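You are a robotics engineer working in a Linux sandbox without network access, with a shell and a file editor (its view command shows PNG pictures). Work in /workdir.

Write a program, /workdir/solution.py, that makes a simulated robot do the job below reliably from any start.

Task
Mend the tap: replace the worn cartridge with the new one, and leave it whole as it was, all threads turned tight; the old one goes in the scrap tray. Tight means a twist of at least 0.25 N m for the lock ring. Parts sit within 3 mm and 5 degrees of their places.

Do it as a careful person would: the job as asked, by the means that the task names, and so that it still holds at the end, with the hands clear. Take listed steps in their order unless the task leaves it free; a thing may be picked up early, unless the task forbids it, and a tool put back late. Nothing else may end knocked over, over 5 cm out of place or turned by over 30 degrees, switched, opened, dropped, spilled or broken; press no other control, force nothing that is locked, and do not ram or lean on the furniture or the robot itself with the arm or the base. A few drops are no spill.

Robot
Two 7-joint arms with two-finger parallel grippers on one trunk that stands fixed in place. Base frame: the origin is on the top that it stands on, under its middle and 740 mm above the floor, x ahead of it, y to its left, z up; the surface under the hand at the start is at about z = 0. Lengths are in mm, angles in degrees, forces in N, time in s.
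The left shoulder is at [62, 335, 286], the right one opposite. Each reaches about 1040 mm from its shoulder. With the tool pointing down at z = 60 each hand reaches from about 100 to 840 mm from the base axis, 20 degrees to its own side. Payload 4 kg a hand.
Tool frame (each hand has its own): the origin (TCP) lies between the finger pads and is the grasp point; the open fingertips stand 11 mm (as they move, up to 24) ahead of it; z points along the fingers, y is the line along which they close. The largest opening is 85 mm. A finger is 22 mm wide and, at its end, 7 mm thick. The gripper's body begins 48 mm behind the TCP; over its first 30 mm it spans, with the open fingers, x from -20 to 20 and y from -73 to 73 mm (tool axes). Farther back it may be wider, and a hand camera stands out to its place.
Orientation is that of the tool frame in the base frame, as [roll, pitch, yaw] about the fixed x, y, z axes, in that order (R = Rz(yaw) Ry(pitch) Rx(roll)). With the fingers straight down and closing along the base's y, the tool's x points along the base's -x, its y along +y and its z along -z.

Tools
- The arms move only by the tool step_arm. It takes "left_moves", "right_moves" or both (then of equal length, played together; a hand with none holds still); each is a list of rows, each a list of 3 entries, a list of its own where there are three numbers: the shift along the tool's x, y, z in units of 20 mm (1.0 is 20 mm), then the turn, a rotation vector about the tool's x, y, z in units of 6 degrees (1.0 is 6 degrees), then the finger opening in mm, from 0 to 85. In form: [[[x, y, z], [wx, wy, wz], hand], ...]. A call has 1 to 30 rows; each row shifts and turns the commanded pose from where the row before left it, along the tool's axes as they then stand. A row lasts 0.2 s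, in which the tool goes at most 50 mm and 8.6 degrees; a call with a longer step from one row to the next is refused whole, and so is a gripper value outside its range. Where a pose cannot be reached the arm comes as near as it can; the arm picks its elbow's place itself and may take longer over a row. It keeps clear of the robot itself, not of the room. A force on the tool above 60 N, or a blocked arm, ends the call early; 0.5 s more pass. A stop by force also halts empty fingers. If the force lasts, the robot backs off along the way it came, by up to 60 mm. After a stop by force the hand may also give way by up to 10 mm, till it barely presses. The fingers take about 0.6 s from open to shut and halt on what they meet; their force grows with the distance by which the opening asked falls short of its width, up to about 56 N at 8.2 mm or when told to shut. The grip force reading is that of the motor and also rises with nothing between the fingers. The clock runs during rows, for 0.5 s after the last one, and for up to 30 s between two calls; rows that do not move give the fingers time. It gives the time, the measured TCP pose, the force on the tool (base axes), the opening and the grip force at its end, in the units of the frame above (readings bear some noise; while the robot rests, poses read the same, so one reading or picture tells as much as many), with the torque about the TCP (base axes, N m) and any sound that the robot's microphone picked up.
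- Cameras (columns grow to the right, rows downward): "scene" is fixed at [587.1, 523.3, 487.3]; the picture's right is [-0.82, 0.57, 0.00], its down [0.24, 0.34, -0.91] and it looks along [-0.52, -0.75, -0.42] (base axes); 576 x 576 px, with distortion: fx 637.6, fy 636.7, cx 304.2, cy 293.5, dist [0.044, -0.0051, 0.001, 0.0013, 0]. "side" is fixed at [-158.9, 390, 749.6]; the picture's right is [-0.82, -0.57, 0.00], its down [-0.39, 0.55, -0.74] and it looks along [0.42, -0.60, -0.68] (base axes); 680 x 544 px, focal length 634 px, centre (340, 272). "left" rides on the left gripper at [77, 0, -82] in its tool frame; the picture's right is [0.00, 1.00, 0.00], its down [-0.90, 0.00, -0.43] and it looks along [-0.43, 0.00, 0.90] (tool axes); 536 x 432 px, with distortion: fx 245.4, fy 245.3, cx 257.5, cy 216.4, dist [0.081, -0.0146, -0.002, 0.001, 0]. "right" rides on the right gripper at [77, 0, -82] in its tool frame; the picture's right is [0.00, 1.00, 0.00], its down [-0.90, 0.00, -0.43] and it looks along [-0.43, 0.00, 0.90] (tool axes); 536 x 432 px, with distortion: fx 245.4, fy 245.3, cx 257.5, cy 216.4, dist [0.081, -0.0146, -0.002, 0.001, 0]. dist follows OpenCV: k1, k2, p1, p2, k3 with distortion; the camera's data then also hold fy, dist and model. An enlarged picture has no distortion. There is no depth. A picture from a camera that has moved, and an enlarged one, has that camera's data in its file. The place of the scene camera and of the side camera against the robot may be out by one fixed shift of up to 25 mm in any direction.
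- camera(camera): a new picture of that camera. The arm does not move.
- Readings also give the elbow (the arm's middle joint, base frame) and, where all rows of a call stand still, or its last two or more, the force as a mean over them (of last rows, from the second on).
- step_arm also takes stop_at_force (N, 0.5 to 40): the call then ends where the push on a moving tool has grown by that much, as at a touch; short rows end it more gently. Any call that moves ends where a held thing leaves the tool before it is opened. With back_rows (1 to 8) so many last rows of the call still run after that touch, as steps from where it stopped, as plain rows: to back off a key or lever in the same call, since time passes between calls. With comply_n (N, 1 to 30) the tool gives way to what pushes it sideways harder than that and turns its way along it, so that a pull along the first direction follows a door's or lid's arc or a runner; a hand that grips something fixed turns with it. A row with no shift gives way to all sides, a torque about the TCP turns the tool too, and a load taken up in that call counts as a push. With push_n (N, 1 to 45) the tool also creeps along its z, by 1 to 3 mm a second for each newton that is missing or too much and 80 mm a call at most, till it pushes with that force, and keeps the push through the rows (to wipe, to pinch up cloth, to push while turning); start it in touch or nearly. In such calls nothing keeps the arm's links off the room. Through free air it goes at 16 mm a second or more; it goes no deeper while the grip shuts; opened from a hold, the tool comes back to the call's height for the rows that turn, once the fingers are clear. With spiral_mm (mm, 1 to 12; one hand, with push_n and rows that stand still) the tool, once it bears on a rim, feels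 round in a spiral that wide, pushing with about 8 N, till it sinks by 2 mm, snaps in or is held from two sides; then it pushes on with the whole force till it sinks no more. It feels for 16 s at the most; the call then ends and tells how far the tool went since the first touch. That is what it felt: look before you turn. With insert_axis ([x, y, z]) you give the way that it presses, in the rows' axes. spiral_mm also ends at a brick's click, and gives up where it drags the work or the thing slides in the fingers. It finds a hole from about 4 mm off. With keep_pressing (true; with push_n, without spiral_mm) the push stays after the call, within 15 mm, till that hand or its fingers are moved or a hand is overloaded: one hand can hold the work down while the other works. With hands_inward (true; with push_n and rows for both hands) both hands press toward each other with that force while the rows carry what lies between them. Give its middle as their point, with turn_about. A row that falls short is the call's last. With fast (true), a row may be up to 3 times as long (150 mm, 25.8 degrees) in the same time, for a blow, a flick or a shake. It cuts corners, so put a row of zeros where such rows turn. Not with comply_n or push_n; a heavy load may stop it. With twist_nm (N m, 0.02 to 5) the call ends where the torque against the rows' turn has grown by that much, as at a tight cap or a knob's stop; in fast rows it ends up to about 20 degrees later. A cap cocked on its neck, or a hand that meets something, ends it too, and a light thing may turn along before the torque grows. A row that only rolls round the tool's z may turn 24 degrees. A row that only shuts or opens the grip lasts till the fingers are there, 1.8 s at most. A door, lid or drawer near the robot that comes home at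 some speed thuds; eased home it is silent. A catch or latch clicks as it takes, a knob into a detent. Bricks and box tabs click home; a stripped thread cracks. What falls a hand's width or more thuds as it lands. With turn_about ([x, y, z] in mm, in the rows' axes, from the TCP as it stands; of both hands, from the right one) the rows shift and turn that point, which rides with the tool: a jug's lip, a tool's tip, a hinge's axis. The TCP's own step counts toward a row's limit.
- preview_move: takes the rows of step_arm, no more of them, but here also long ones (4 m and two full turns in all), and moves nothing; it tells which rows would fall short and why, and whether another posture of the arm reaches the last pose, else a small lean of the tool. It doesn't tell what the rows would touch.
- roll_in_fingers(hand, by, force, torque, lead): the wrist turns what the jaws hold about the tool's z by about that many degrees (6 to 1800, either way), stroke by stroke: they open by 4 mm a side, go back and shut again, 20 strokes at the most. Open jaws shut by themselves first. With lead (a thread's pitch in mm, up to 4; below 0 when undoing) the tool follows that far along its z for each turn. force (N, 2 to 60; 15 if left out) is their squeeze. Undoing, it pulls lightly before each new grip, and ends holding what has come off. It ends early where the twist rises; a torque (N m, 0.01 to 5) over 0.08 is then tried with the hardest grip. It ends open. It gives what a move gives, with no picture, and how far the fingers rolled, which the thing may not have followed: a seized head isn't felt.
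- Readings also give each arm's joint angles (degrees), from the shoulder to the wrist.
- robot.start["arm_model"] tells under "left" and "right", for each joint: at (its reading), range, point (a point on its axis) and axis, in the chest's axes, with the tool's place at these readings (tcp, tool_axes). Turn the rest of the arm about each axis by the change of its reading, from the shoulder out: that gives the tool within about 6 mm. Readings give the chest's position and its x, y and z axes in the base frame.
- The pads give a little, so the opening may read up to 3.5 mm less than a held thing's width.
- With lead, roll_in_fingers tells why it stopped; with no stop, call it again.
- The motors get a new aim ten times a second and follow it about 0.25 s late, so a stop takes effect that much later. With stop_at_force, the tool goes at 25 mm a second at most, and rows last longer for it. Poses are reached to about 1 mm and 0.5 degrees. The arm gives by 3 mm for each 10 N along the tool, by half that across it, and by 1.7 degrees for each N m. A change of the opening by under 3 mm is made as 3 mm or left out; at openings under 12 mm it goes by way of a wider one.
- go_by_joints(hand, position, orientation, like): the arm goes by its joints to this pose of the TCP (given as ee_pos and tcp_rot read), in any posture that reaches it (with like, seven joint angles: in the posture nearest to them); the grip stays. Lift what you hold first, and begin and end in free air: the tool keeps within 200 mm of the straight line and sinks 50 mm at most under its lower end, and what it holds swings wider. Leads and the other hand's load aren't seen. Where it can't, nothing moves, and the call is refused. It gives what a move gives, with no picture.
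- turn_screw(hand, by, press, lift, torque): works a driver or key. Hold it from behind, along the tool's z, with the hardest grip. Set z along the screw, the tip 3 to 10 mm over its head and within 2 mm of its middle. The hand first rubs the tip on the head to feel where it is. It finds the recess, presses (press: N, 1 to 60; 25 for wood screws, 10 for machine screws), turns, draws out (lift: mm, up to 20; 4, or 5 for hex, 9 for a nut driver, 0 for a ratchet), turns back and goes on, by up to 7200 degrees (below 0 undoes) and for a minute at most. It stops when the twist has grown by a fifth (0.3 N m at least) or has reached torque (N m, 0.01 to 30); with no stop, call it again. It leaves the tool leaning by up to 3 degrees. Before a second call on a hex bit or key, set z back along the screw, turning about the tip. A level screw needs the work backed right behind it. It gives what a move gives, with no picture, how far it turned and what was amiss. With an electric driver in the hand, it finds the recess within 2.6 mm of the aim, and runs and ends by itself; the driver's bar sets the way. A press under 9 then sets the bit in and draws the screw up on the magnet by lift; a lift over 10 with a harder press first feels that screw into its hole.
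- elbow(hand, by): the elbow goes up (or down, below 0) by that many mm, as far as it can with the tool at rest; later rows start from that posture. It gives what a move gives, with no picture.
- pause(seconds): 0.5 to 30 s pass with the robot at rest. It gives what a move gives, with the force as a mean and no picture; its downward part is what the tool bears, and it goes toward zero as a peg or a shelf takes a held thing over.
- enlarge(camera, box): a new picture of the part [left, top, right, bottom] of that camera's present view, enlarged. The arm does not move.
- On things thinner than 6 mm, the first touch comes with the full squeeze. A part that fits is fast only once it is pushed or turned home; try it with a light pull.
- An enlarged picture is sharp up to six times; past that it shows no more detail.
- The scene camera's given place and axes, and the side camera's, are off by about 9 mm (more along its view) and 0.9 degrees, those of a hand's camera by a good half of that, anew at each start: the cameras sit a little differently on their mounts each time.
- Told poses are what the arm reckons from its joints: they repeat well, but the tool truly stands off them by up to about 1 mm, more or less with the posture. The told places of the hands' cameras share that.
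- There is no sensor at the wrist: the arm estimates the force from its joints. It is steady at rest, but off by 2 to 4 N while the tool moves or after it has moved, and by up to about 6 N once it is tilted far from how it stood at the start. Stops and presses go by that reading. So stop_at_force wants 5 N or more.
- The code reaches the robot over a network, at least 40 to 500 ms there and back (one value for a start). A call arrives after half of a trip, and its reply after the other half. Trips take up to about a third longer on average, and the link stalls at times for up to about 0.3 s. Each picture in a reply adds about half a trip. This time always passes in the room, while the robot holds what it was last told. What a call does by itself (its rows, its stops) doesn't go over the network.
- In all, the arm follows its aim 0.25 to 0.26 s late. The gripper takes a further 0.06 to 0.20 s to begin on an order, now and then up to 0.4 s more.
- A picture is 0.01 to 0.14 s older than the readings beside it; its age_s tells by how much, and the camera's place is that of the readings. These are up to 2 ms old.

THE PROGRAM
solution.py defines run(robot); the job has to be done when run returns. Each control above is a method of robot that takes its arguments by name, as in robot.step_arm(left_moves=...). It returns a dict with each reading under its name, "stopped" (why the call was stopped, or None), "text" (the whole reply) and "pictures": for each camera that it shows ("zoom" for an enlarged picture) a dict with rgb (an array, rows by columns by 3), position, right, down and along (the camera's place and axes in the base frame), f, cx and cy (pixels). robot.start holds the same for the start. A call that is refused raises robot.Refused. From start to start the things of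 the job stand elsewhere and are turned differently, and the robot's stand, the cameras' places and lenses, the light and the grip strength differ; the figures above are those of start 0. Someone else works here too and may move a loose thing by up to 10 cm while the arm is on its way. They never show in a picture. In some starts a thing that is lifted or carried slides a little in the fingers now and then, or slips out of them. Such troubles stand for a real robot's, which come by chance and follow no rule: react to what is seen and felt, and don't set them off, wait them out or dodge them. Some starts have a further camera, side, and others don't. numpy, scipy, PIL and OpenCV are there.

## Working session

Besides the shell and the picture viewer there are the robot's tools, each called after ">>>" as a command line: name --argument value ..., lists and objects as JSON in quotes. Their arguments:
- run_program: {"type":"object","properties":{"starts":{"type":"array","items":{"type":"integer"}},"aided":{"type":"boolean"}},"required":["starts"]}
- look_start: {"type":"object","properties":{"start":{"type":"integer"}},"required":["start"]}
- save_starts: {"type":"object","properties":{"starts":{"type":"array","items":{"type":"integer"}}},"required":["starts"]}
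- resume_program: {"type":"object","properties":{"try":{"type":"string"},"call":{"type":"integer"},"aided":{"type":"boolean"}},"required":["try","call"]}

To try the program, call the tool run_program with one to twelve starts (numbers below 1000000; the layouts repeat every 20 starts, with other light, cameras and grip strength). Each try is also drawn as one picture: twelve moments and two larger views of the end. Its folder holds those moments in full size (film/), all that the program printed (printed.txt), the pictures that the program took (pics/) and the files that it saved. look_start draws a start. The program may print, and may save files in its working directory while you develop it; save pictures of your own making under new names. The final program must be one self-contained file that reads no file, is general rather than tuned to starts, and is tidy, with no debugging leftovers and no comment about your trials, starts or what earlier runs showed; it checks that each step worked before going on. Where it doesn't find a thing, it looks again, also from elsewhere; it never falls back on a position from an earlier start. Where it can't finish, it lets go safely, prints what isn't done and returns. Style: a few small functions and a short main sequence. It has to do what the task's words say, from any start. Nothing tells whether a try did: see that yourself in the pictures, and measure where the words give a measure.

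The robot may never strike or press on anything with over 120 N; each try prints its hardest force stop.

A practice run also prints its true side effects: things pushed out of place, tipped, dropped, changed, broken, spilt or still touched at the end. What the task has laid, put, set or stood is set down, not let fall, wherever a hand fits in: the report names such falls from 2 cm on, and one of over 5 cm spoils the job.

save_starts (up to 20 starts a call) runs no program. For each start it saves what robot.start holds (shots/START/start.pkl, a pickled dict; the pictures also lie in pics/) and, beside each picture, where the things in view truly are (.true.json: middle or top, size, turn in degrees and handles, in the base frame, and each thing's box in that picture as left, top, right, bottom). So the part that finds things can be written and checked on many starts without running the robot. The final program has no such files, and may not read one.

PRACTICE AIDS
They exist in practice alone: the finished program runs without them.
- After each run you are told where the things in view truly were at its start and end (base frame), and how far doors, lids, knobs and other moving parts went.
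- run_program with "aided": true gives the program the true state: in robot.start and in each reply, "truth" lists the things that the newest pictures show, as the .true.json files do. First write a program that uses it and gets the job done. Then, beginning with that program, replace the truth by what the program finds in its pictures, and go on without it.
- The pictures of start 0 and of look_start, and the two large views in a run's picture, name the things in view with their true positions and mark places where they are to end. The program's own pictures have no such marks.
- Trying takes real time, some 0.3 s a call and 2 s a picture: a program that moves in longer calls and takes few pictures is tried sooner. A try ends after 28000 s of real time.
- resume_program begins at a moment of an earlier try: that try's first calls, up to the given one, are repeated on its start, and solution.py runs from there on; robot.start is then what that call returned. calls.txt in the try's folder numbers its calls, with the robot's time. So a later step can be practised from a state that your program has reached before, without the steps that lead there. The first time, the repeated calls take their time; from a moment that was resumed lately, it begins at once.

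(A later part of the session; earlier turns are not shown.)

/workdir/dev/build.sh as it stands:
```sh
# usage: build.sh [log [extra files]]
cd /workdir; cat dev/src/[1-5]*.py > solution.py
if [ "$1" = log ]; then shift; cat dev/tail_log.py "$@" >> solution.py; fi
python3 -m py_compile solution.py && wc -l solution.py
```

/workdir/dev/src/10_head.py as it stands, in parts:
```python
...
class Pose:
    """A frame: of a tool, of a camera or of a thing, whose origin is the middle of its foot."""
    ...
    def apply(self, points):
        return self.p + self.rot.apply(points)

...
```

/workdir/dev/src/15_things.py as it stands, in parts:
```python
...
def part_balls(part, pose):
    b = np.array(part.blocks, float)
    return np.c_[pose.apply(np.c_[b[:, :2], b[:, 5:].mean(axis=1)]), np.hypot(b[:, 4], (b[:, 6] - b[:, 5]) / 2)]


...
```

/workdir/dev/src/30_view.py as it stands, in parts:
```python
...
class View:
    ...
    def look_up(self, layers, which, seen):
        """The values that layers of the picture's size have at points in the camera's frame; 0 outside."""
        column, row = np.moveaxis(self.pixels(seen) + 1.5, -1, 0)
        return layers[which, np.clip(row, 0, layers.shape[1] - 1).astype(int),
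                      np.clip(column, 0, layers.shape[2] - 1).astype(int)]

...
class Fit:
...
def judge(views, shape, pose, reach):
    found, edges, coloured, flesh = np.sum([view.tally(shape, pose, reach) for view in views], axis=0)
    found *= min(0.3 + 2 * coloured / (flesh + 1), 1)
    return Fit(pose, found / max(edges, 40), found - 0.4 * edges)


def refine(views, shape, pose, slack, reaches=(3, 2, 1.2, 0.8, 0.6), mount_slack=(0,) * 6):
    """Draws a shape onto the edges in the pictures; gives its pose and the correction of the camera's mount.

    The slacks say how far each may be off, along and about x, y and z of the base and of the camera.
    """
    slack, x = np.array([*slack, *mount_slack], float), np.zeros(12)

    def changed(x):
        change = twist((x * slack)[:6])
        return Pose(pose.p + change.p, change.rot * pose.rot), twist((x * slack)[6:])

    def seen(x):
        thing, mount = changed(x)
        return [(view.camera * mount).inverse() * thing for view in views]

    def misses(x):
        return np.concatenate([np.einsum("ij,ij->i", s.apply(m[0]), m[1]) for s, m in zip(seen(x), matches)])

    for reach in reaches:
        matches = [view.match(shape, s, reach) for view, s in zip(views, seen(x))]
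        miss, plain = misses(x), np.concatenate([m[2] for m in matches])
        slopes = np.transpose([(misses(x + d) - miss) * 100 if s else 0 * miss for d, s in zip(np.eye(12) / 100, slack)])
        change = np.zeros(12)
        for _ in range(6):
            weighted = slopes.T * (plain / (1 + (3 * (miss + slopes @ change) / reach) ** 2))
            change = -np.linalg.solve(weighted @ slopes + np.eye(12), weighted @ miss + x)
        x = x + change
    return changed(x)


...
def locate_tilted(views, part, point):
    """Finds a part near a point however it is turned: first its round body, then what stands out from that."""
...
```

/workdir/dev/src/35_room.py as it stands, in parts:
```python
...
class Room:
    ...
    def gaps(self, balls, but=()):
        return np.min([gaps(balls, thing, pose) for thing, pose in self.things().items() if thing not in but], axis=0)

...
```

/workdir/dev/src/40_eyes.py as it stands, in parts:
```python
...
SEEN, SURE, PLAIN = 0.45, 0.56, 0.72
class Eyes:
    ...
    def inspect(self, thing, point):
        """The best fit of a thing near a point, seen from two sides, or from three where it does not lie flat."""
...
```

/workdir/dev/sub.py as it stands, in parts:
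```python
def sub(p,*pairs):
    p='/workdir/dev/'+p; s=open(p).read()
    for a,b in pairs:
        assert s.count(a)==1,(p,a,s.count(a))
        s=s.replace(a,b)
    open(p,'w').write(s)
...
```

```bash
cd /workdir; cat dev/src/35_room* dev/src/40_eyes*
```

```text
# ---------------------------------------------------------------- planning

HIGH = 440.0
REST = {"left": Pose(np.array([320.0, 560.0, 400.0]), downward(130)),
        "right": Pose(np.array([480.0, -400.0, 400.0]), downward(0))}


def grip_on(part, turn, lean=0.0):
    """The grip on an upright part with the camera on a given side."""
    return Grip(part, fingertips(part.tips * UP, downward(turn, lean), part.width), part.width)


def grips_across(part, place):
    """The grips from above on a part that has toppled."""
    for x, height, width, lines in part.spans:
        for line, lean in itertools.product(lines, range(-175, 180, 7)):
            rot = place.rot * line * downward(0, lean)
            if tilt_of(rot) > 112 and slant_of(rot) < 0.3:
                tips = place.apply([x, 0, height]) + rot.apply(9 * UP)
                tips[2] = max(tips[2] - 8, part.floor(place) + 3 + (width / 2 + 15) * slant_of(rot))
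                yield Grip(part, place.inverse() * fingertips(tips, rot, width), width)


def righted(grip):
    """The most upright way in which a hand with this grip can set the part down so that it does not fall back."""
    part, rests = grip.part, np.array([tilt_of(rot) for rot in grip.part.rests])

    def fault(rot):
        tilt = tilt_of(rot)
        return round(tilt if tilt < part.recovers else 60 + tilt / 6 + 2 * np.abs(rests - tilt).min())

    def gentle(rot):
        place = levelled(part.resting(np.zeros(2), rot))
        fall = (part_balls(part, place) - part_balls(part, standing((0, 0))))[:, 2].max()
        return fall < 22 and over_table(hand_balls(place * grip.tool, 85)) > 6

    leans = sorted(itertools.product(range(-62, 63, 2), (0, 20, -20, 30, -30, 40, -40)), key=np.linalg.norm)
    ways = sorted((downward(0, *lean) * grip.tool.rot.inv() for lean in leans), key=fault)
    return next(filter(gentle, ways), downward(0) * grip.tool.rot.inv())


class Room:
    """Where the things are, and where that leaves room for a hand."""

    def __init__(self):
        self.at = {TRUNK: standing((0, 0))}
        self.fitted = [WORN, RING, DOME, LEVER]
        self.tried = []

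    def seat(self, part):
        return self.at[TAP] * standing((0, 0), part.front, part.seat)

    def shape(self, thing):
        """What a thing looks like at present."""
        fitted = self.fitted if thing is TAP else []
        return thing.shape + tuple(s.moved(standing((0, 0), p.front, p.seat)) for p in fitted for s in p.shape)

    def things(self):
        return {**self.at, **{part: self.seat(part) for part in self.fitted if TAP in self.at}}

    def gaps(self, balls, but=()):
        return np.min([gaps(balls, thing, pose) for thing, pose in self.things().items() if thing not in but], axis=0)

    def leeway(self, arm, pose, opening, but=()):
        """The hand's clearance at a pose and on its way there from behind and above; -inf out of reach."""
        way = [pose, pose.backed(70), pose.backed(70).raised(60)]
        if any(arm.posture(q) is None for q in way) or any(pose.off(q) < 15 for q in self.tried):
            return -np.inf
        balls = np.vstack([hand_balls(q, opening) for q in way + [way[-1].raised(70)]])
        return min(self.gaps(balls, but).min(), 4 * over_table(balls), np.inf if TAP in but else arm.apart(balls) - 10)

    def leeway_at_tap(self, arm, grip):
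        return self.leeway(arm, self.seat(grip.part) * grip.tool, grip.opening, [TAP, grip.part, *self.fitted])

    def grasp_upright(self, arm, part, place, leans):
        """The best grip from above on a part that stands, if there is any."""
        rated = []
        for turn, lean in itertools.product(part.turns, leans):
            grip = grip_on(part, turn, lean)
            leeway = self.leeway(arm, place * grip.tool, grip.opening, [part])
            if leeway > 2:
                direct = abs(lean) <= (0 if part is RING else 30) and self.leeway_at_tap(arm, grip) > 10
                score = 3 * min(leeway, 15) - abs(lean) + 20 * direct - part.turns.index(turn) / 9
                rated.append((score, replace(grip, direct=direct)))
        return max(rated, key=lambda pair: pair[0], default=(0, None))[1]

    def grasp_toppled(self, arm, part, place):
        """The grip with which a part can best be set upright, if there is any."""
        rated = []
        for grip in grips_across(part, place):
            pose = place * grip.tool
            leeway = min(self.leeway(arm, pose, grip.opening, [part]),
                         4 * gaps(hand_balls(pose, grip.opening), part, place).min() + 16)
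            if leeway > 2:
                rot = righted(grip)
                ease = min(tilt_of(pose.rot), tilt_of(rot * grip.tool.rot)) / 2 - 100 * slant_of(pose.rot)
                rated.append((3 * min(leeway, 15) + ease - 40 * (grip.width < 20) - tilt_of(rot), grip))
        return max(rated, key=lambda pair: pair[0], default=(0, None))[1]

    def grasp(self, arm, part, place):
        upright = tilt_of(place.rot) < 20 and self.grasp_upright(arm, part, place, range(-40, 41, 10))
        return upright or self.grasp_toppled(arm, part, place)

    def shove(self, arm, part):
        """Where the shut fingers begin and end a push that gets a part out of a tight place."""
        place, rated = self.at[part], []
        middle = at(part.middle(place), part.floor(place) + 7)
        for way, run_up, yaw, lean in itertools.product(ANY_SIDE, (48, 70), ANY_SIDE, (0, 25, -25, 45)):
            step = at(heading(way), 0)
            poses = [fingertips(middle + by * step, downward(yaw, lean), 0) for by in (-run_up, -20, 10, 40)]
            room = [self.gaps(part_balls(part, Pose(place.p + by * step, place.rot)), [part]).min() for by in (0, 30, 70)]
            if self.leeway(arm, poses[0], 0) > 2 and all(self.leeway(arm, q, 0, [part]) > 2 for q in poses[1:]):
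                rated.append((room[2] + 3 * min(room[1] - room[0], 0) - abs(lean) / 5, poses[0], poses[-1]))
        if not rated:
            raise Trouble(f"the fingers cannot get at the {part.name}")
        return max(rated, key=lambda entry: entry[0])[1:]

    def handy(self, arm, part, place):
        """Whether a part can be taken from a place straight to the tap, or else be set more upright."""
        if tilt_of(place.rot) > part.recovers:
            grip = self.grasp_toppled(arm, part, place)
            return grip and tilt_of(righted(grip)) < max(tilt_of(place.rot) - 45, part.recovers)
        place, grips = standing(place.p, place.yaw), (grip_on(part, turn) for turn in part.turns)
        return any(min(self.leeway(arm, place * g.tool, g.opening), self.leeway_at_tap(arm, g)) > 20 for g in grips)

    def spots(self, arm, free):
        """The places where the hand can set its part down on bare table, those near the tap first."""
        grip, part, rot = arm.grip, arm.grip.part, righted(arm.grip)
        points = np.array(list(itertools.product(range(100, 620, 20), range(-640, int(self.at[TAP].p[1]), 20))), float)
        balls = np.c_[points, np.full(len(points), 20), np.zeros(len(points))]
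        reach, space = np.linalg.norm(points - arm.shoulder[:2], axis=1), self.gaps(balls)
        cost = np.linalg.norm(points - self.at[TAP].p[:2], axis=1) + np.maximum(340 - reach, 0) / 2
        cost += 2 * np.maximum(170 - gaps(balls, LEAFLET, self.at[LEAFLET]), 0) + 1000 * (space < 80)
        yaw = self.seat(part).yaw - yaw_and_tilt(rot * downward(0))[0]
        for xy in points[[i for i in np.argsort(cost) if space[i] > 60 and 270 < reach[i] < 600]]:
            for turn in (0, 30, -30, 60, -60, 90, -90, 135, -135, 180):
                place = levelled(part.resting(xy, spin(yaw + turn) * rot))
                body = part_balls(part, place)
                if self.gaps(body).min() > 40 and free(body) and self.leeway(arm, place * grip.tool, grip.opening) > 20:
                    yield place

    def spot(self, arm, free):
        """A free place for the part in the hand, if possible one where it is easy to take again."""
        part, places = arm.grip.part, list(itertools.islice(self.spots(arm, free), 40))
        if not places:
            raise Trouble(f"no free place for the {part.name}")
        return next((place for place in places if self.handy(arm, part, place)), places[0])

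    def in_tray(self, arm):
        """The best place in the tray for the part in the hand."""
        grip, tray, rot = arm.grip, self.at[TRAY], righted(arm.grip)
        places = [tray * levelled(grip.part.resting(xy, spin(yaw) * rot)).raised(4) for yaw in range(0, 360, 30)
                  for xy in [np.zeros(2), *(22 * heading(a) for a in range(0, 360, 45))]]
        return max(places, key=lambda q: min(self.leeway(arm, q * grip.tool, grip.opening, [TRAY]), 30)
                   - np.linalg.norm(grip.part.middle(q)[:2] - tray.p[:2]) / 10)

    def way_up(self, arm):
        """The nearest pose from which the part in the hand can be lifted without catching under the spout."""
        poses = (Pose(arm.pose.p + shift, arm.pose.rot) for shift in sorted(grid(105, 10, (6,)), key=np.linalg.norm))
        return next(q for q in poses if gaps(arm.balls(q), UNDER_SPOUT, self.at[TAP]).min() > 0)

    def lies_clear(self, part):
        return self.gaps(part_balls(part, self.at[part]), [part]).min() > 30

    def scrapped(self):
        return WORN in self.at and np.abs(self.at[TRAY].inverse().apply(WORN.middle(self.at[WORN]))).max() < 40

    def clearance(self, arm, pose):
        balls = arm.balls(pose)
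        return min(self.gaps(balls).min(), arm.apart(balls), (balls[:, 2] - balls[:, 3]).min() + 10)

    def route(self, arm, goal):
        """The stops on a clear way, if any, to above a pose: up or down, then across, with a detour if need be."""
        start, top = arm.pose, max(arm.z, goal.p[2])
        turning_points = [start.p, goal.p, *(arm.shoulder + at(330 * heading(a * arm.sign), 0) for a in (0, 35, -35))]
        detours = [[]] + [[Pose(p, rot)] for p in turning_points for rot in (goal.rot, start.rot)]
        heights = np.r_[top:max(top, HIGH) + 25:25, top - 25:min(arm.z, goal.p[2]):-25]
        margins = (20, 20), (5, 5), (self.clearance(arm, start) - 3, 5)
        for (first, later), detour, z in itertools.product(margins, detours, heights):
            corners = [q.level(z) for q in (start, *detour, goal)]
            legs = [arm.line(a, b, 25) for a, b in zip(corners, corners[1:])]
            way = [q for leg in legs for q in leg]
            way += [end.level(h) for end in (start, goal) for h in np.arange(z, end.p[2], 25)]
            if all(arm.posture(q, 180) for q in way) and all(
                    self.clearance(arm, q) > min(first + np.hypot(*(q.p - start.p)[:2]) / 3, later) for q in way):
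                return [corners[0], *(q for leg in legs for q in leg[:0:-16][::-1])]
        return []

    def stations(self, arm, point):
        """Poses from which the hand's camera looks down on a point, each from another side."""
        out = arm.outward(Pose(point, downward(0)))
        for turn in (-90, 90, 0, 150, -150, 45, -45):
            poses = [Pose(at(point[:2] - pull * heading(out), z), downward(out + turn)) * standing((40, 0))
                     for z, pull in ((300, 0), (300, 60), (260, 130), (330, -70))]
            yield from itertools.islice((q for q in poses if arm.posture(q) and self.clearance(arm, q) > 30), 1)

    def steadying(self, arm):
        """Where the idle hand can press on the tap's plate with its shut fingers, beside the other one."""
        others = np.vstack([arm.other.body(), *(hand_balls(arm.other.pose.raised(by), 85) for by in (0, 40, 80))])

        def rate(x, y, yaw, lean):
            pose = fingertips(self.at[TAP].apply([x, y, 18]), downward(yaw, lean), 0)
            way = [pose.raised(by) for by in (0, 50, 100, 170, 240)]
            if any(arm.posture(q) is None for q in way):
                return -np.inf, pose
            balls = np.vstack([hand_balls(q, 0) for q in way])
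            clear = min(self.gaps(balls[balls[:, 2] > 36]).min() + 8, apart(hand_balls(pose, 0), others), 22)
            return clear - abs(wrap(yaw - bearing(arm.shoulder - pose.p))) / 20, pose

        points = [(x, side * y) for x, y in ((58, 42), (25, 45)) for side in (1, -1)]
        score, pose = max((rate(x, y, yaw, lean) for x, y in points for yaw in range(0, 360, 15)
                           for lean in (20, 30, 40)), key=lambda j: j[0])
        if score < 3:
            raise Trouble("no room to hold the tap down")
        return pose


# ---------------------------------------------------------------- looking

OVERVIEW = [Pose(at(xy, HIGH), downward(yaw)) for xy, yaw in (((340, -300), 0), ((300, 80), 90), ((220, -100), 180))]
TILES = np.array([(x, y) for x in (50, 250, 450, 650) for y in (-600, -400, -200, 0, 200, 400)], float)
PERCHES = ((0, 0, 125), (55, 0, 100), (100, 0, 112))
MOUNT_SLACK = (4, 4, 4, 0.4, 0.4, 0.4)
SEEN, SURE, PLAIN = 0.45, 0.56, 0.72


class Eyes:
    """Finds the things with the working hand's camera and enters them in the room."""

    def __init__(self, hand, room, travel):
        self.hand, self.room, self.travel = hand, room, travel
        self.lens = hand.link.reading["pictures"][hand.side]
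        self.camera = hand.pose.inverse() * camera_pose(self.lens)
        self.mount, self.table, self.vantages, self.overview = standing((0, 0)), np.zeros(2), [], []

    def look(self, point=None, radius=0.0, at_held=False):
        """The whole view, or an enlarged one of what lies round a point."""
        hand, size = self.hand, np.array(self.lens["rgb"].shape[1::-1])
        box = np.r_[0, 0, size]
        if point is not None:
            seen = (hand.pose * self.camera * self.mount).inverse().apply(point)
            scale = self.lens["f"] / max(seen[2], 50)
            middle = np.clip(scale * seen[:2] + [self.lens["cx"], self.lens["cy"]], 20, size - 20)
            box = np.r_[np.maximum(middle - scale * radius, 0), np.minimum(middle + scale * radius, size)]
        shot = hand.link.robot.enlarge(camera=hand.side, box=box.astype(int).tolist())["pictures"]["zoom"]
        hidden = hand_balls(hand.pose, hand.read("opening")) if at_held else hand.balls(hand.pose)
        return View(shot, self.mount, self.table, hidden)

    def look_from(self, station, point=None, radius=0.0):
        self.travel(station)
        self.hand.settle(station)
        return self.look(point, radius)

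    def blot_out(self, view, thing):
        """Hides the loose parts whose places are known, but for the one that is sought."""
        for part, place in self.room.at.items():
            if isinstance(part, Part) and part is not thing:
                view.hide(part_balls(part, place))
        return view

    def looks(self, thing, point, radius=None):
        """Views of what lies round a point, from one side after another."""
        for station in self.room.stations(self.hand, point):
            with suppress(Trouble):
                yield self.blot_out(self.look_from(station, point if radius else None, radius), thing)

    def sweep(self, thing, views, step, tiles=TILES):
        """The likeliest place of a thing on each tile of the table, the plainest and nearest first."""
        shape, slack = self.room.shape(thing), (step, step, 0, 0, 0, 8)
        fits = [locate(views, shape, [thing.resting(xy, rot) for rot in thing.rests], grid(100, step), step, slack, 3)
                for xy in tiles]
        near = self.room.at.get(thing, self.room.at.get(TAP, OVERVIEW[2])).p
        return sorted(fits, key=lambda fit: np.linalg.norm((fit.pose.p - near)[:2]) / 3000 - fit.share)

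    # at the start

    def calibrate(self, views, reaches):
        """Finds out how the camera sits on the hand, from views of the tap; tells whether they now agree."""
        shape, slack = self.room.shape(TAP), (reaches[0] / 2, reaches[0] / 2, 0, 0, 0, reaches[0] / 3)
        self.room.at[TAP], change = refine(views, shape, self.room.at[TAP], slack, reaches, MOUNT_SLACK)
        self.mount *= change
        for view in {*views, *self.overview}:
            view.camera *= change
        return judge(views, shape, self.room.at[TAP], reaches[-1]).share > SEEN

    def circle_tap(self):
        tap, views = self.room.at[TAP].p, []
        out = self.hand.outward(Pose(tap, downward(0)))
        for turn, z, aside in ((-135, 300, (0, 50)), (-45, 215, (-10, 0)), (45, 215, (-10, 0)), (135, 215, (-10, 0))):
            self.travel(Pose(at(tap, z), downward(out + turn)) * standing(aside))
            views += [self.look(at(tap, 50), 100), self.look(at(tap, 145), 40)]
        return views

    def find_tap(self):
        tiles = TILES
        for _ in range(2):
            self.room.at[TAP] = self.sweep(TAP, self.overview, 10, tiles)[0].pose
            tiles, found = [self.room.at[TAP].p[:2]], self.calibrate(self.overview, (20, 15, 15, 10, 10, 7, 5, 4))
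        self.room.at[LEAFLET] = self.sweep(LEAFLET, self.overview, 16, TILES[TILES[:, 0] > 400])[0].pose
        return found and self.calibrate(self.circle_tap(), (10, 8, 6, 5, 4, 3, 2, 1.5, 1, 0.8, 0.6))

    def survey(self):
        """Looks over the table, from other places if need be, till the tap, the tray and the cartridge are found."""
        floor = grid(200, 20) * [1, 2, 1] + [300, -100, 0]
        for aside in (standing((0, 0)), standing((-30, 40), 30), standing((-30, -40), -30)):
            self.mount, self.vantages = standing((0, 0)), [station * aside for station in OVERVIEW]
            self.overview = [self.look_from(station) for station in self.vantages]
            tints = [v.sample(v.tint, slice(None), floor[v.sample(v.sight, 0, floor)]) for v in self.overview]
            self.table = np.median(np.hstack(tints), axis=1)
            for view in self.overview:
                view.sort_colours(self.table)
            if self.find_tap():
                return self.search(TRAY), self.search(NEW)
        raise Trouble("the tap cannot be found")

    # on the way

    def inspect(self, thing, point):
        """The best fit of a thing near a point, seen from two sides, or from three where it does not lie flat."""
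        looks, loose = self.looks(thing, point, thing.extent + 20), isinstance(thing, Part)
        views = list(itertools.islice(looks, 2))
        if not views:
            return Fit(standing(point), 0, 0)
        yaw = self.room.at[thing].yaw if thing in self.room.at else 0
        poses = [thing.resting(point[:2], spin(yaw) * rot) for rot in thing.rests]
        heights, slack = ((0, 9, 18), (3, 3, 3, 4, 4, 6)) if loose else ((0,), (3, 3, 0, 0, 0, 6))
        fit = locate(views, self.room.shape(thing), poses, grid(36, 3, heights), 3, slack, 12)
        if loose and fit.share < PLAIN:
            views += itertools.islice(looks, 1)
            fit = max(judge(views, thing.shape, fit.pose, 0.9), locate_tilted(views, thing, point), key=lambda f: f.weight)
        return fit

    def changes(self, thing):
        """The places where something has turned up since the overview, apart from the parts that are known."""
        views, room = [self.look_from(station) for station in self.vantages], self.room
        points = grid(600, 10) * [0.67, 1, 1] + [300, -100, 20]
        sightings = sum(view.sample(view.sight, 0, points) for view in views)
        views = [self.blot_out(view, thing) for view in views]
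        score = sum(view.sample(view.novelty(old), 0, points) for view, old in zip(views, self.overview))
        score /= 0.7 + sightings
        score /= 1 + np.linalg.norm((points - room.at[thing].p)[:, :2], axis=1) / 400
        for _ in range(4):
            point = points[score.argmax()]
            score[np.linalg.norm(points - point, axis=1) < 45] = 0
            yield point

    def leads(self, thing):
        """Places at which to look for a thing, batch by batch, each from fresh views."""
        def likely(views, tiles=TILES):
            fits = self.sweep(thing, views, 5 if isinstance(thing, Part) else 10, tiles)
            return [thing.middle(fit.pose) for fit in fits[:3] if fit.share > 0.2]

        if thing not in self.room.at:
            yield likely(self.overview)
        else:
            last = thing.middle(self.room.at[thing])
            if isinstance(thing, Part):
                yield [*self.changes(thing), *self.room.at[TAP].apply(PERCHES)]
            for view in itertools.islice(self.looks(thing, last), 2):
                yield likely([view], last[:2] + grid(300, 200)[:, :2])
        for station in OVERVIEW:
            yield likely([self.look_from(station)], TILES[np.linalg.norm(TILES - station.p[:2], axis=1) < 420])

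    def search(self, thing):
        """Follows up the leads till the thing is plain to see, or one of a batch is sure enough."""
        for batch in self.leads(thing):
            best = Fit(standing((0, 0)), 0, 0)
            for point in batch:
                best = max(best, self.inspect(thing, point), key=lambda fit: fit.share)
                if best.share > PLAIN:
                    break
            if best.share > SURE:
                self.room.at[thing] = levelled(best.pose)
                return
        raise Trouble(f"the {thing.name} cannot be found")

    def measure(self, thing):
        """Takes a close look at a thing; tells whether it is still where it was thought to be."""
        before = self.room.at[thing]
        view = self.look(before.apply([25 * (thing is LEVER), 0, thing.waist]), thing.extent)
        fit = locate([view], thing.shape, [before], grid(8, 2), 3 if thing is TRAY else 2, (3, 3, 0, 0, 0, 6))
        if fit.share < SEEN or fit.pose.off(before) > 8:
            return False
        self.room.at[thing] = fit.pose
        return True

    def measure_tap(self):
        """Measures the tap afresh; tells whether it could be made out."""
        before, shape = self.room.at[TAP], self.room.shape(TAP)
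        views = [self.look(at(before.p, 50), 100), self.look(at(before.p, 122), 42)]
        fit = judge(views, shape, refine(views, shape, before, (3, 3, 0, 0, 0, 2), (6, 4, 3, 2, 1.2, 0.8, 0.6))[0], 0.6)
        if fit.share > SEEN:
            self.room.at[TAP] = fit.pose
        return fit.share > SEEN

    def measure_grip(self):
        """Sees how the part sits in the fingers, in which it may have slid."""
        tool, grip = self.hand.pose, self.hand.grip
        held = tool * grip.tool.inverse()
        view = self.look(grip.part.middle(held), 44, at_held=True)
        slides = np.outer(np.arange(-10, 11), tool.rot.apply(UP))
        fit = locate([view], grip.part.shape, [held], slides, 2, (1.5, 1.5, 2, 1.5, 1.5, 3))
        if fit.share > SEEN:
            self.hand.grip = replace(grip, tool=fit.pose.inverse() * tool)

    def free(self, balls):
        """Whether the table was seen to be bare under and round some balls."""
        points = np.vstack([at(ball, 0) + (ball[3] + 25) * grid(1, 0.25) for ball in balls])
        return np.any([view.sample(view.colours, 0, points) for view in self.overview], axis=0).mean() > 0.9
```

```bash
cd /workdir; cat dev/src/50_job*
```

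```text
# ---------------------------------------------------------------- the job

STROKE, PITCH, TIGHT = 230.0, 2.0, 0.65


class Job:
    def __init__(self, robot):
        self.link = Link(robot)
        self.hand, self.helper = Arm(self.link, "right"), Arm(self.link, "left")
        self.hand.other, self.helper.other = self.helper, self.hand
        self.room = Room()
        self.eyes = Eyes(self.hand, self.room, self.travel)
        self.thread, self.steadied = 0.0, False

    def travel(self, goal, arm=None):
        """Takes a hand to a pose in free air; an arm that gets stuck starts afresh from its place of rest."""
        arm = arm or self.hand
        for _ in range(4):
            stops = self.room.route(arm, goal)
            if stops and all(arm.reach(stop) and arm.square() for stop in stops) and arm.reach(goal):
                return
            arm.move(arm.pose.level(HIGH))
            arm.swing(REST[arm.side]) or arm.swing(arm.pose)
        raise Trouble("a place is out of the hand's reach")

    def prepare(self):
        for arm in (self.helper, self.hand):
            arm.move(arm.pose.raised(50))
            if not arm.swing(REST[arm.side]):
                self.travel(REST[arm.side], arm)
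        self.eyes.survey()

    # taking

    def over_tap(self, tool, height):
        """Hovers over a pose at the tap, a little back so that the camera sees its top, and measures the tap."""
        for attempt in range(5):
            before = self.room.at[TAP]
            self.travel((before * tool * standing((-20 if self.hand.grip else 0, 0))).raised(height + 15 * attempt))
            seen = self.eyes.measure_tap()
            if seen and self.room.at[TAP].off(before) < 4:
                return self.room.at[TAP] * tool
            if not seen and attempt % 2:
                self.eyes.search(TAP)
        raise Trouble("the tap cannot be made out")

    def close_on(self, grip, pose):
        """Feels its way down round a part and grips it; tells whether the part is between the fingers."""
        hand = self.hand
        if hand.move(pose, 5, stop_at_force=8):
            hand.settle(pose)
            if hand.clasp(grip):
                return True
        hand.move(pose.backed(70), 15)
        return False

    def take_off(self, part):
        hand, room = self.hand, self.room
        if part is RING:
            grip = grip_on(part, hand.outward(Pose(room.at[TAP].p, downward(0))) - STROKE / 2 - room.at[TAP].yaw)
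        else:
            grip = max((grip_on(part, turn) for turn in part.turns), key=lambda g: min(room.leeway_at_tap(hand, g), 20))
        hand.opening = grip.opening
        for _ in range(4):
            pose = self.over_tap(standing((0, 0), part.front, part.seat) * grip.tool, 75)
            if not self.close_on(grip, pose):
                continue
            if self.unscrew(pose) if part is RING else self.pull(26 if part is WORN else 3):
                room.fitted.remove(part)
                hand.move(pose.raised(155 - part.seat if part is not WORN else 52), 10)
                return
            self.steady()
        raise Trouble(f"the {part.name} does not come off")

    def pull(self, stroke):
        """Pulls the gripped part up till it has come `stroke` and hangs free; gives up before the tap lifts."""
        hand, start, idle = self.hand, self.hand.pose, self.hand.lift
        while True:
            hand.nudge(1.0 if hand.z - start.p[2] < 2 else 2.5)
            risen, force = hand.z - start.p[2], idle - hand.lift
            if risen > stroke and force < 8:
                return True
            if force > (45 if self.steadied else 21) or risen > stroke + (10 if self.steadied else 3):
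                hand.touch(start.p[2] - 3, force)
                return False

    def steady(self):
        """Has the left hand press the tap's plate down, while the right one waits aside."""
        helper, pose = self.helper, self.room.steadying(self.helper)
        self.let_go()
        if self.steadied:
            return
        self.travel(REST["right"])
        helper.opening, self.steadied = 0, True
        self.travel(pose.raised(110), helper)
        helper.move(pose.raised(20), 15)
        idle = helper.lift
        helper.touch(pose.p[2] - 8)
        for _ in range(8):
            if helper.lift - idle < 18:
                helper.nudge(-1.5)

    def release_tap(self):
        if self.steadied:
            self.travel(REST["right"])
            self.helper.move(self.helper.pose.raised(110), 15)
            self.travel(REST["left"], self.helper)
            self.steadied = False

    def shove(self, part):
        """Pushes a part out of a place that is too tight for the open hand."""
        hand, (start, end) = self.hand, self.room.shove(self.hand, part)
        hand.opening = 0
        self.travel(start.backed(75))
        if hand.move(start, 5, stop_at_force=8):
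            hand.move(end, 5, stop_at_force=8)
        hand.move(hand.pose.backed(70), 15)
        hand.opening = 85.0

    def pick_up(self, part):
        """Lifts a loose part. It looks for it again if that fails, and tries another grip if it has not moved."""
        hand, room, unmoved = self.hand, self.room, False
        for _ in range(8):
            place = room.at[part]
            grip = room.grasp(hand, part, place)
            if grip is None:
                self.shove(part)
            else:
                hand.opening = grip.opening
                with suppress(Trouble):
                    self.travel((place * grip.tool).backed(75))
                    if (self.eyes.measure(part) or unmoved) and self.close_on(grip, room.at[part] * grip.tool):
                        del room.at[part], room.tried[:]
                        hand.move(room.way_up(hand), 5)
                        hand.move(hand.pose.raised(25), 10)
                        return
            self.eyes.search(part)
            unmoved = np.linalg.norm(part.middle(room.at[part]) - part.middle(place)) < 6
            if unmoved and grip:
                room.tried.append(place * grip.tool)
        raise Trouble(f"the {part.name} cannot be picked up")

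    # screwing

    def regrip(self, pose):
        self.hand.jaws(RING.width + 12)
        self.hand.move(pose, 10)
        self.hand.settle(pose, 0.8)
        if not self.hand.clasp(grip_on(RING, 0)):
            raise Trouble("the fingers missed the lock ring")

    def turn(self, angle, rate, torque):
        """Screws in (undoes below 0), following the thread; gives the angle turned and whether it got stiff."""
        hand, before = self.hand, self.hand.pose.yaw
        n = int(np.ceil(abs(angle) / rate))
        stopped = hand.play([hand.row([0, 0, PITCH * angle / 360 / n], [0, 0, angle / n])] * n, twist_nm=torque)
        return (np.sign(angle) * (before - hand.pose.yaw) + 45) % 360 - 45, bool(stopped)

    def unscrew(self, start):
        """Undoes the ring stroke by stroke, under a light pull that frees it at the thread's end."""
        hand, turned = self.hand, 0.0
        for stroke in range(12):
            self.thread = turned
            if stroke:
                self.regrip(start.raised(PITCH * turned / 360))
                hand.nudge(2.0)
            else:
                turned += self.turn(-10, 2, 1.5)[0]
            turned += self.turn(-STROKE + 10 * (stroke == 0), 12, 1.0)[0]
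            z = hand.z
            if z - start.p[2] > 4.5:
                hand.nudge(3)
                if hand.z - z > 1.5:
                    return True
                hand.nudge(-3)
        raise Trouble("the lock ring does not come off")

    def tighten(self, home):
        """Screws the ring down, slowly towards the thread's end, till the wrist feels that it is tight."""
        hand, turned = self.hand, 0.0
        for stroke in range(12):
            self.regrip(home.raised(6 - PITCH * turned / 360))
            hand.nudge(-0.5 if stroke else -2.0)
            angle, stiff = self.turn(STROKE, 12 if turned + STROKE < self.thread + 30 else 4, 0.35)
            turned += angle
            for _ in range(16 * stiff):
                hand.play([hand.row(turn=[0, 0, 1.5])])
                if hand.read("torque")[2] > TIGHT:
                    if turned < self.thread - 180:
                        raise Trouble("the lock ring binds before it is home")
                    return
        raise Trouble("the lock ring does not get tight")

    # putting

    def let_go(self):
        self.hand.jaws(self.hand.grip.opening)
        self.hand.move(self.hand.pose.backed(75), 20)

    def set_down(self, place, early):
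        """Lowers the part till it stands, lets go and looks that it stays; False if it touches too `early`."""
        hand, part = self.hand, self.hand.grip.part
        pose = place * hand.grip.tool
        hand.move(pose.raised(15), 20)
        if not hand.touch(pose.p[2] - 30) or hand.z > pose.p[2] + early:
            hand.move(pose.raised(75), 20)
            return False
        self.let_go()
        self.room.at[part] = place
        if not self.eyes.measure(part):
            self.eyes.search(part)
        return True

    def park(self):
        """Sets the part in the hand down on a free patch of the table."""
        part = self.hand.grip.part
        for early in (11, 11, 20):
            place = self.room.spot(self.hand, self.eyes.free)
            self.travel((place * self.hand.grip.tool).raised(45))
            self.eyes.measure_grip()
            if self.set_down(place, early):
                return True
            self.room.at[Thing(f"something at {place.p}", part.blocks)] = place
        raise Trouble(f"the {part.name} cannot be set down")

    def shift_grip(self):
        """Sets the part down so that it can be taken afresh."""
        part = self.hand.grip.part
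        self.park()
        self.eyes.search(part)
        return False

    def scrap(self):
        """Stands the worn cartridge in the tray, or sets it down for a better grip and says False."""
        hand, room = self.hand, self.room
        if hand.grip.width != WORN.width:
            return self.shift_grip()
        for early in (11, 11, 11, 20, 20):
            place = room.in_tray(hand)
            self.travel((place * hand.grip.tool).raised(75))
            self.eyes.measure_grip()
            if self.eyes.measure(TRAY) and self.set_down(place, early):
                return room.scrapped()
            self.eyes.search(TRAY)
        raise Trouble("the worn cartridge cannot be put into the tray")

    def lower_into_tap(self, part):
        """Lines the part up over the tap and lowers it; gives the tool's pose with it home, None if it sticks."""
        hand, room = self.hand, self.room
        front = part.front
        if part is RING:
            start = hand.outward(Pose(room.at[TAP].p, downward(0))) + STROKE / 2
            front = start - room.at[TAP].yaw - hand.grip.tool.yaw
        seat = standing((0, 0), front, part.seat)
        clear = (114 if part is NEW else 145) - part.seat
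        self.over_tap(seat * hand.grip.tool, clear + 55)
        self.eyes.measure_grip()
        pose = room.at[TAP] * seat * hand.grip.tool
        hand.move(pose.raised(clear + 15), 15)
        hand.move(pose.raised(clear), 8)
        hand.settle(pose.raised(clear), 0.5)
        rest = pose.p[2] + {RING: 6, NEW: 22}.get(part, 1.5)
        hand.touch(rest - 6)
        if hand.z > rest + 3.5:
            hand.play([hand.row()] * 3, push_n=8, spiral_mm=3)
            hand.touch(rest - 6)
        if hand.z < rest + 3.5:
            rot = pose.rot if part is NEW else downward(pose.yaw)
            return fingertips(room.seat(part).apply(part.tips * UP), rot, part.width)
        hand.move(pose.raised(clear + 15), 10)
        return None

    def press(self, part, home):
        """Presses the dome or the lever home with the fingertips, till it snaps."""
        hand = self.hand
        gap, top = (30.0, 24.5) if part is DOME else (0.0, 26.5)
        tips = fingertips(self.room.seat(part).apply(top * UP), home.rot, gap)
        hand.jaws(hand.grip.opening)
        hand.move(tips.raised(18), 20)
        hand.jaws(gap)
        idle = hand.lift
        hand.touch(tips.p[2] - 4)
        snapped = self.link.heard("snap")
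        while not snapped and hand.lift - idle < 50 and hand.z > tips.p[2] - 6:
            hand.nudge(-1.2)
            snapped = self.link.heard("snap")
        hand.move(tips.raised(50), 20)
        if not snapped:
            raise Trouble(f"the {part.name} does not snap home")

    def push_in(self, home):
        """Pushes the cartridge down to the floor of its bore."""
        hand = self.hand
        for force in (25, 38):
            hand.touch(home.p[2] - 12, force)
            if hand.z < home.p[2] + 2.5:
                return
        raise Trouble("the new cartridge does not go home")

    def fit(self):
        """Builds the part in the hand into the tap, or sets it down for a better grip and says False."""
        part = self.hand.grip.part
        self.link.heard("snap")
        home = self.hand.grip.direct and (self.lower_into_tap(part) or self.lower_into_tap(part))
        if not home:
            return self.shift_grip()
        self.room.fitted.append(part)
        if part in (DOME, LEVER):
            self.press(part, home)
        else:
            self.tighten(home) if part is RING else self.push_in(home)
            self.let_go()
        return True

    def retrieve(self, part):
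        """Finds out where a part has fallen."""
        if part in self.room.fitted:
            self.room.fitted.remove(part)
        self.room.at[part] = standing(self.hand.pose.p)
        self.hand.opening = 85.0
        self.hand.move(self.hand.pose.level(max(self.hand.z, 260)))
        self.release_tap()
        self.eyes.search(part)

    def bring(self, part, put):
        """Takes a part and puts it where it belongs, fetching it again if it slips out on the way."""
        for _ in range(12):
            try:
                if part in self.room.fitted:
                    self.take_off(part)
                elif put == self.scrap and self.room.scrapped() or put == self.park and self.room.lies_clear(part):
                    return None
                else:
                    self.pick_up(part)
                if put():
                    return self.release_tap()
            except Dropped as mishap:
                print(mishap)
                self.retrieve(part)
        raise Trouble(f"the {part.name} cannot be brought to its place")

    def withdraw(self):
        """Sets down whatever is still held and takes the hands clear."""
        hand = self.hand
        with suppress(Trouble, Dropped, self.link.robot.Refused):
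            if hand.grip and hand.grip.part not in self.room.fitted:
                hand.move(hand.pose.raised(60), 10, stop_at_force=15)
                self.park()
        with suppress(Dropped):
            if hand.grip:
                hand.touch(0)
        hand.jaws(85)
        hand.move(hand.pose.level(max(hand.z, 320)), 25)
        with suppress(Trouble):
            self.release_tap()


def run(robot):
    job = Job(robot)
    steps = [(LEVER, job.park), (DOME, job.park), (RING, job.park), (WORN, job.scrap),
             (NEW, job.fit), (RING, job.fit), (DOME, job.fit), (LEVER, job.fit)]
    try:
        job.prepare()
        while steps:
            job.bring(*steps[0])
            del steps[0]
    except (Trouble, robot.Refused) as trouble:
        print(f"Stopped: {trouble}. Not done: " + ", ".join(f"{put.__name__} the {part.name}" for part, put in steps))
    job.withdraw()
```

```bash
cd /workdir; cp -r dev/src dev/old/src5; awk 'length>120{print FILENAME":"FNR": "length": "$0}' dev/src/*.py; cat dev/sub.py; cat dev/tail_log.py; cat dev/brief.sh
```

```text
dev/src/30_view.py:103: 121:             values = self.look_up(layers, which[:, None], np.float32(seen.apply(np.r_[points, flesh]))[:, None] + shifts)
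dev/src/30_view.py:179: 121:         slopes = np.transpose([(misses(x + d) - miss) * 100 if s else 0 * miss for d, s in zip(np.eye(12) / 100, slack)])
dev/src/30_view.py:197: 121:     return [Pose(poses[i].p + shifts[scores[i].argmax()], poses[i].rot) for i in np.argsort(-scores.max(axis=1))[:count]]
dev/src/35_room.py:113: 122:             room = [self.gaps(part_balls(part, Pose(place.p + by * step, place.rot)), [part]).min() for by in (0, 30, 70)]
dev/src/40_eyes.py:115: 123:             fit = max(judge(views, thing.shape, fit.pose, 0.9), locate_tilted(views, thing, point), key=lambda f: f.weight)
def sub(p,*pairs):
    p='/workdir/dev/'+p; s=open(p).read()
    for a,b in pairs:
        assert s.count(a)==1,(p,a,s.count(a))
        s=s.replace(a,b)
    open(p,'w').write(s)
def between(p,start,end,new):
    p='/workdir/dev/'+p; s=open(p).read(); a=s.index(start); b=s.index(end,a) if end else len(s)
    open(p,'w').write(s[:a]+new+s[b:])


# ================= development only: logging
import json,builtins,time as _time
np.set_printoptions(precision=1,suppress=True,linewidth=200)
def print(*a):
    line=' '.join(str(x) for x in a)
    open('log.txt','a').write(line+'\n')
    if 'slipped' in line or line.lstrip().startswith(('Stopped',)): builtins.print(line[:200])
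TN={NEW:'new cartridge',WORN:'worn cartridge',LEVER:'tap lever',DOME:'dome cover',RING:'lock ring',TAP:'tap body',TRAY:'faucet scrap',LEAFLET:'leaflet'}
D=type('D',(),{})(); D.T={}; D.log=[]; D.job=None; D.t=0; D.tag=''; D.was=None; D.rel0=None
def true(thing):
    t=D.T.get(TN.get(thing))
    if not t: return None
    c=t.get('centre') or t['top']; xy=np.array(c[:2]); yaw=t['yaw']; z=t.get('foot_top_z',[0])[0] if isinstance(thing,Part) else 0
    if thing is TAP: return standing(xy+28*heading(yaw),yaw+180)
    if thing is LEVER: return standing(xy+33.6*heading(yaw),yaw+180,z)
    if thing in(NEW,WORN): return standing(xy-1.3*heading(yaw+90),yaw+90,z)
    if thing is LEAFLET: return standing(xy,yaw+90)
    return standing(xy,yaw+180,z)
def show(thing,pose):
    q=true(thing); t=D.T.get(TN.get(thing),{})
    s=f'{np.r_[pose.p,pose.yaw,tilt_of(pose.rot)]}'
    if q is not None: s+=f' err {np.r_[pose.p-q.p,wrap(pose.yaw-q.yaw)]}' if t.get('tilt',0)<3 else f" TRUE {t['centre']} {t['yaw']} tilt {t['tilt']}"
    return s
def watch(name,r,kw):
    R=D.job.hand; t0=D.t=r.get('time_s',D.t)
    if r.get('heard'): print('   heard',r['heard'],t0)
    if name not in('enlarge','start') and ('reach' in r['text'] or 'short' in r['text'] or 'spiral_mm' in kw or (r['stopped'] and 'asked' not in r['stopped'])): print('   !!',t0,R.pose.p,[l for l in r['text'].split('\n') if not l.startswith(('left_','right_','chest','time_s','left joints','right joints'))])
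    if name=='go_by_joints': print('   swing',t0,R.read('joint angles').round().tolist())
    if r.get('stopped') and ('twist_nm' in kw or 'stop_at_force' in kw): print('   ',t0,{k:v for k,v in kw.items() if 'moves' not in k},R.pose.p,round(R.pose.yaw),R.read('wrist_force'),R.read('torque')[2])
    held=R.grip and R.grip.part
    for t in r.get('truth',[]):
        old=D.T.get(t['name'])
        if old and 'centre' in t and t['name']!=TN.get(held) and (np.abs(np.subtract(old['centre'],t['centre'])).max()>2 or abs(old['tilt']-t['tilt'])>3):
            print('   MOVED',t0,t['name'],old['centre'],old['yaw'],'->',t['centre'],t['yaw'],t['tilt'],'hand',R.pose.p)
        D.T[t['name']]=t
class Spy:
    def __init__(s,robot): s.robot=robot; s.start=robot.start; s.Refused=robot.Refused; s.n=0
    def __getattr__(s,name):
        def call(**kw):
            r=getattr(s.robot,name)(**kw); s.n+=1
            if name!='enlarge': D.job.link.reading=r
            watch(name,r,kw)
            if name=='enlarge':
                R=D.job.hand; e=D.job.eyes; held=R.grip and R.pose*R.grip.tool.inverse()
                D.log.append(dict(tag=D.tag,call=s.n,truth=dict(D.T),p=list(R.pose.p),rot=list(R.read('tcp_rot')),opening=float(R.read('opening')),load=R.grip and R.grip.part.name,held=held and [*held.p,*held.rot.as_rotvec(degrees=True)],fitted=[p.name for p in D.job.room.fitted],t=D.t,
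                    mount=[*e.mount.p,*e.mount.rot.as_rotvec(degrees=True)],table=[float(v) for v in e.table],at={t.name:[*p.p,*p.rot.as_rotvec(degrees=True)] for t,p in D.job.room.at.items()}))
                json.dump(D.log,open('log.json','w'))
            return r
        return call
_init=Job.__init__
def _new_init(s,robot):
    D.job=s; D.spy=Spy(robot); _init(s,D.spy); watch('start',robot.start,{})
Job.__init__=_new_init
def _names(a): return [getattr(x,'name',None) or (np.r_[x.p,x.yaw] if isinstance(x,Pose) else x if isinstance(x,np.ndarray) and x.size<4 else '') for x in a]
def _wrap(name):
    f=getattr(Job,name)
    def g(self,*a):
        print(name,D.t,'call',D.spy.n,*_names(a)); return f(self,*a)
    g.__name__=name; setattr(Job,name,g)
for n in 'shove take_off pick_up park scrap fit steady set_down press retrieve withdraw'.split(): _wrap(n)
_locate,_judge,_grasp=locate,judge,Room.grasp
def judge(*a): D.fit=_judge(*a); return D.fit
def locate(*a): D.fit=_locate(*a); return D.fit
def grasp(s,arm,part,place):
    t=_time.process_time(); g=_grasp(s,arm,part,place)
    if not g: print('   grasp',part.name,'NONE',show(part,place)); return g
    p=place*g.tool; direct=g.direct
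    print('   grasp',part.name,'width',g.width,'turn',round(yaw_and_tilt(g.tool.rot)[0]),'lean',round(180-tilt_of(g.tool.rot)),'world lean',round(180-tilt_of(p.rot)),'direct',direct,'leeway',round(s.leeway(arm,p,g.opening,[part])),'righted',round(tilt_of(righted(g))),f'cpu {_time.process_time()-t:.0f}'); return g
Room.grasp=grasp
def _eye(name):
    f=getattr(Eyes,name)
    def g(self,*a):
        old=D.tag; thing=a[0] if a and isinstance(a[0],Thing) else self.hand.grip.part if name=='measure_grip' else TAP; D.tag=name+':'+thing.name; t=_time.process_time(); g0=self.hand.grip; n=len(D.log)
        r=f(self,*a); D.tag=old; cpu=f'cpu {_time.process_time()-t:.0f} pic {n}'
        if name=='sweep': print('   sweep',thing.name,*[f'{thing.middle(x.pose)[:2].round()}/{tilt_of(x.pose.rot):.0f}:{x.share:.2f}' for x in r[:3]],cpu)
        elif name=='calibrate': print('   calibrate',r,round(D.fit.share,2),show(TAP,D.fit.pose),np.r_[self.mount.p,self.mount.rot.as_rotvec(degrees=True)])
        elif name=='measure_grip': print('   grip',thing.name,round(D.fit.share,2),show(thing,D.fit.pose),'slid',self.hand.grip.tool.inverse().p-g0.tool.inverse().p,cpu)
        elif name=='inspect': print('   inspect',thing.name,'at',a[1],round(r.share,2),round(r.weight),show(thing,r.pose),cpu)
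        elif name not in('search','circle_tap'): print('  ',name,thing.name,r,round(D.fit.share,2),show(thing,D.fit.pose),cpu)
        return r
    setattr(Eyes,name,g)
for n in 'sweep calibrate circle_tap inspect search measure measure_tap measure_grip'.split(): _eye(n)
# usage: brief.sh run [from-pattern]
sed -n "/${2:-DROP}/,\$p" /workdir/runs/$1/log.txt | grep -v -E "swing|measure_tap tap True|heard|stop_at|MOVED|let fall|^retrieve|^set_down" | sed -E 's/ cpu [0-9]+//; s/\[ +/[/g; s/ +\]/]/g; s/  +/ /g; s/\.[0-9]([] ])/\1/g; s/\.([] ])/\1/g' | cut -c1-${3:-170}
```

```bash
cd /workdir; python3 - <<'E'
import sys; sys.path.insert(0,'dev')
from sub import *
sub('src/30_view.py',
("""            values = self.look_up(layers, which[:, None], np.float32(seen.apply(np.r_[points, flesh]))[:, None] + shifts)
""","""            probes = np.float32(seen.apply(np.r_[points, flesh]))
            values = self.look_up(layers, which[:, None], probes[:, None] + shifts)
"""),
("""        slopes = np.transpose([(misses(x + d) - miss) * 100 if s else 0 * miss for d, s in zip(np.eye(12) / 100, slack)])
""","""        slopes = np.transpose([(misses(x + d / 100) - miss) * 100 if s else 0 * miss for d, s in zip(unit, slack)])
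"""),
("""    slack, x = np.array([*slack, *mount_slack], float), np.zeros(12)
""","""    slack, x, unit = np.array([*slack, *mount_slack], float), np.zeros(12), np.eye(12)
"""),
("weighted @ slopes + np.eye(12),","weighted @ slopes + unit,"),
("""    return [Pose(poses[i].p + shifts[scores[i].argmax()], poses[i].rot) for i in np.argsort(-scores.max(axis=1))[:count]]
""","""    best = np.argsort(-scores.max(axis=1))[:count]
    return [Pose(poses[i].p + shifts[scores[i].argmax()], poses[i].rot) for i in best]
"""))
sub('src/35_room.py',
("""            room = [self.gaps(part_balls(part, Pose(place.p + by * step, place.rot)), [part]).min() for by in (0, 30, 70)]
""","""            room = [self.gaps(part_balls(part, place) + np.r_[by * step, 0], [part]).min() for by in (0, 30, 70)]
"""))
sub('src/40_eyes.py',
("""            fit = max(judge(views, thing.shape, fit.pose, 0.9), locate_tilted(views, thing, point), key=lambda f: f.weight)
""","""            flat, tilted = judge(views, thing.shape, fit.pose, 0.9), locate_tilted(views, thing, point)
            fit = flat if flat.weight > tilted.weight else tilted
"""),
("""                best = max(best, self.inspect(thing, point), key=lambda fit: fit.share)
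""","""                best = max(best, self.inspect(thing, point), key=lambda fit: fit.share * (fit.weight > AMPLE))
"""),
("SEEN, SURE, PLAIN = 0.45, 0.56, 0.72\n","SEEN, SURE, PLAIN = 0.45, 0.56, 0.72    # shares of a fit\nAMPLE = 45                              # weight of a fit\n"))
E
awk 'length>120{print FILENAME":"FNR": "length": "$0}' dev/src/*.py; bash dev/build.sh log; grep -h "inspect" runs/025*/log.txt runs/03[0-2]*/log.txt | sed -E 's/at \[[^]]*\]//' | awk '{for(i=1;i<=NF;i++) if($i ~ /^0\.[0-9]+$/){if($i>0.56) print $2,$3,$i,$(i+1); break}}' | sort -k4 -n | head -40
```

```text
1601 solution.py
dome True 0.73 [
dome True 0.81 [
dome True 0.96 [
lever True 0.88 [
lever True 0.88 [
lock ring 0.94 [
lock ring 0.94 [
lock ring 0.95 [
lock ring 0.96 [
new cartridge 0.64 [
new cartridge 0.81 [
new cartridge 0.83 [
new cartridge 0.83 [
new cartridge 0.83 [
new cartridge 0.84 [
new cartridge 0.87 [
new cartridge 0.88 [
new cartridge 0.89 [
new cartridge 0.9 [
new cartridge 0.91 [
new cartridge 0.91 [
scrap tray 0.7 [172.8
scrap tray 0.7 [267.2
scrap tray 0.73 [169.7
scrap tray 0.73 [268.
scrap tray 0.76 [218.3
scrap tray 0.76 [219.6
scrap tray 0.76 [270.9
scrap tray 0.78 [268.7
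scrap tray 0.8 [268.8
scrap tray 0.81 [168.2
scrap tray 0.81 [218.3
scrap tray 0.83 [270.
dome 0.64 0.64 26
dome 0.69 0.69 28
dome 0.57 0.57 33
scrap tray 0.58 103
scrap tray 0.61 119
lever 0.81 0.81 121
lever 0.75 0.75 147
```

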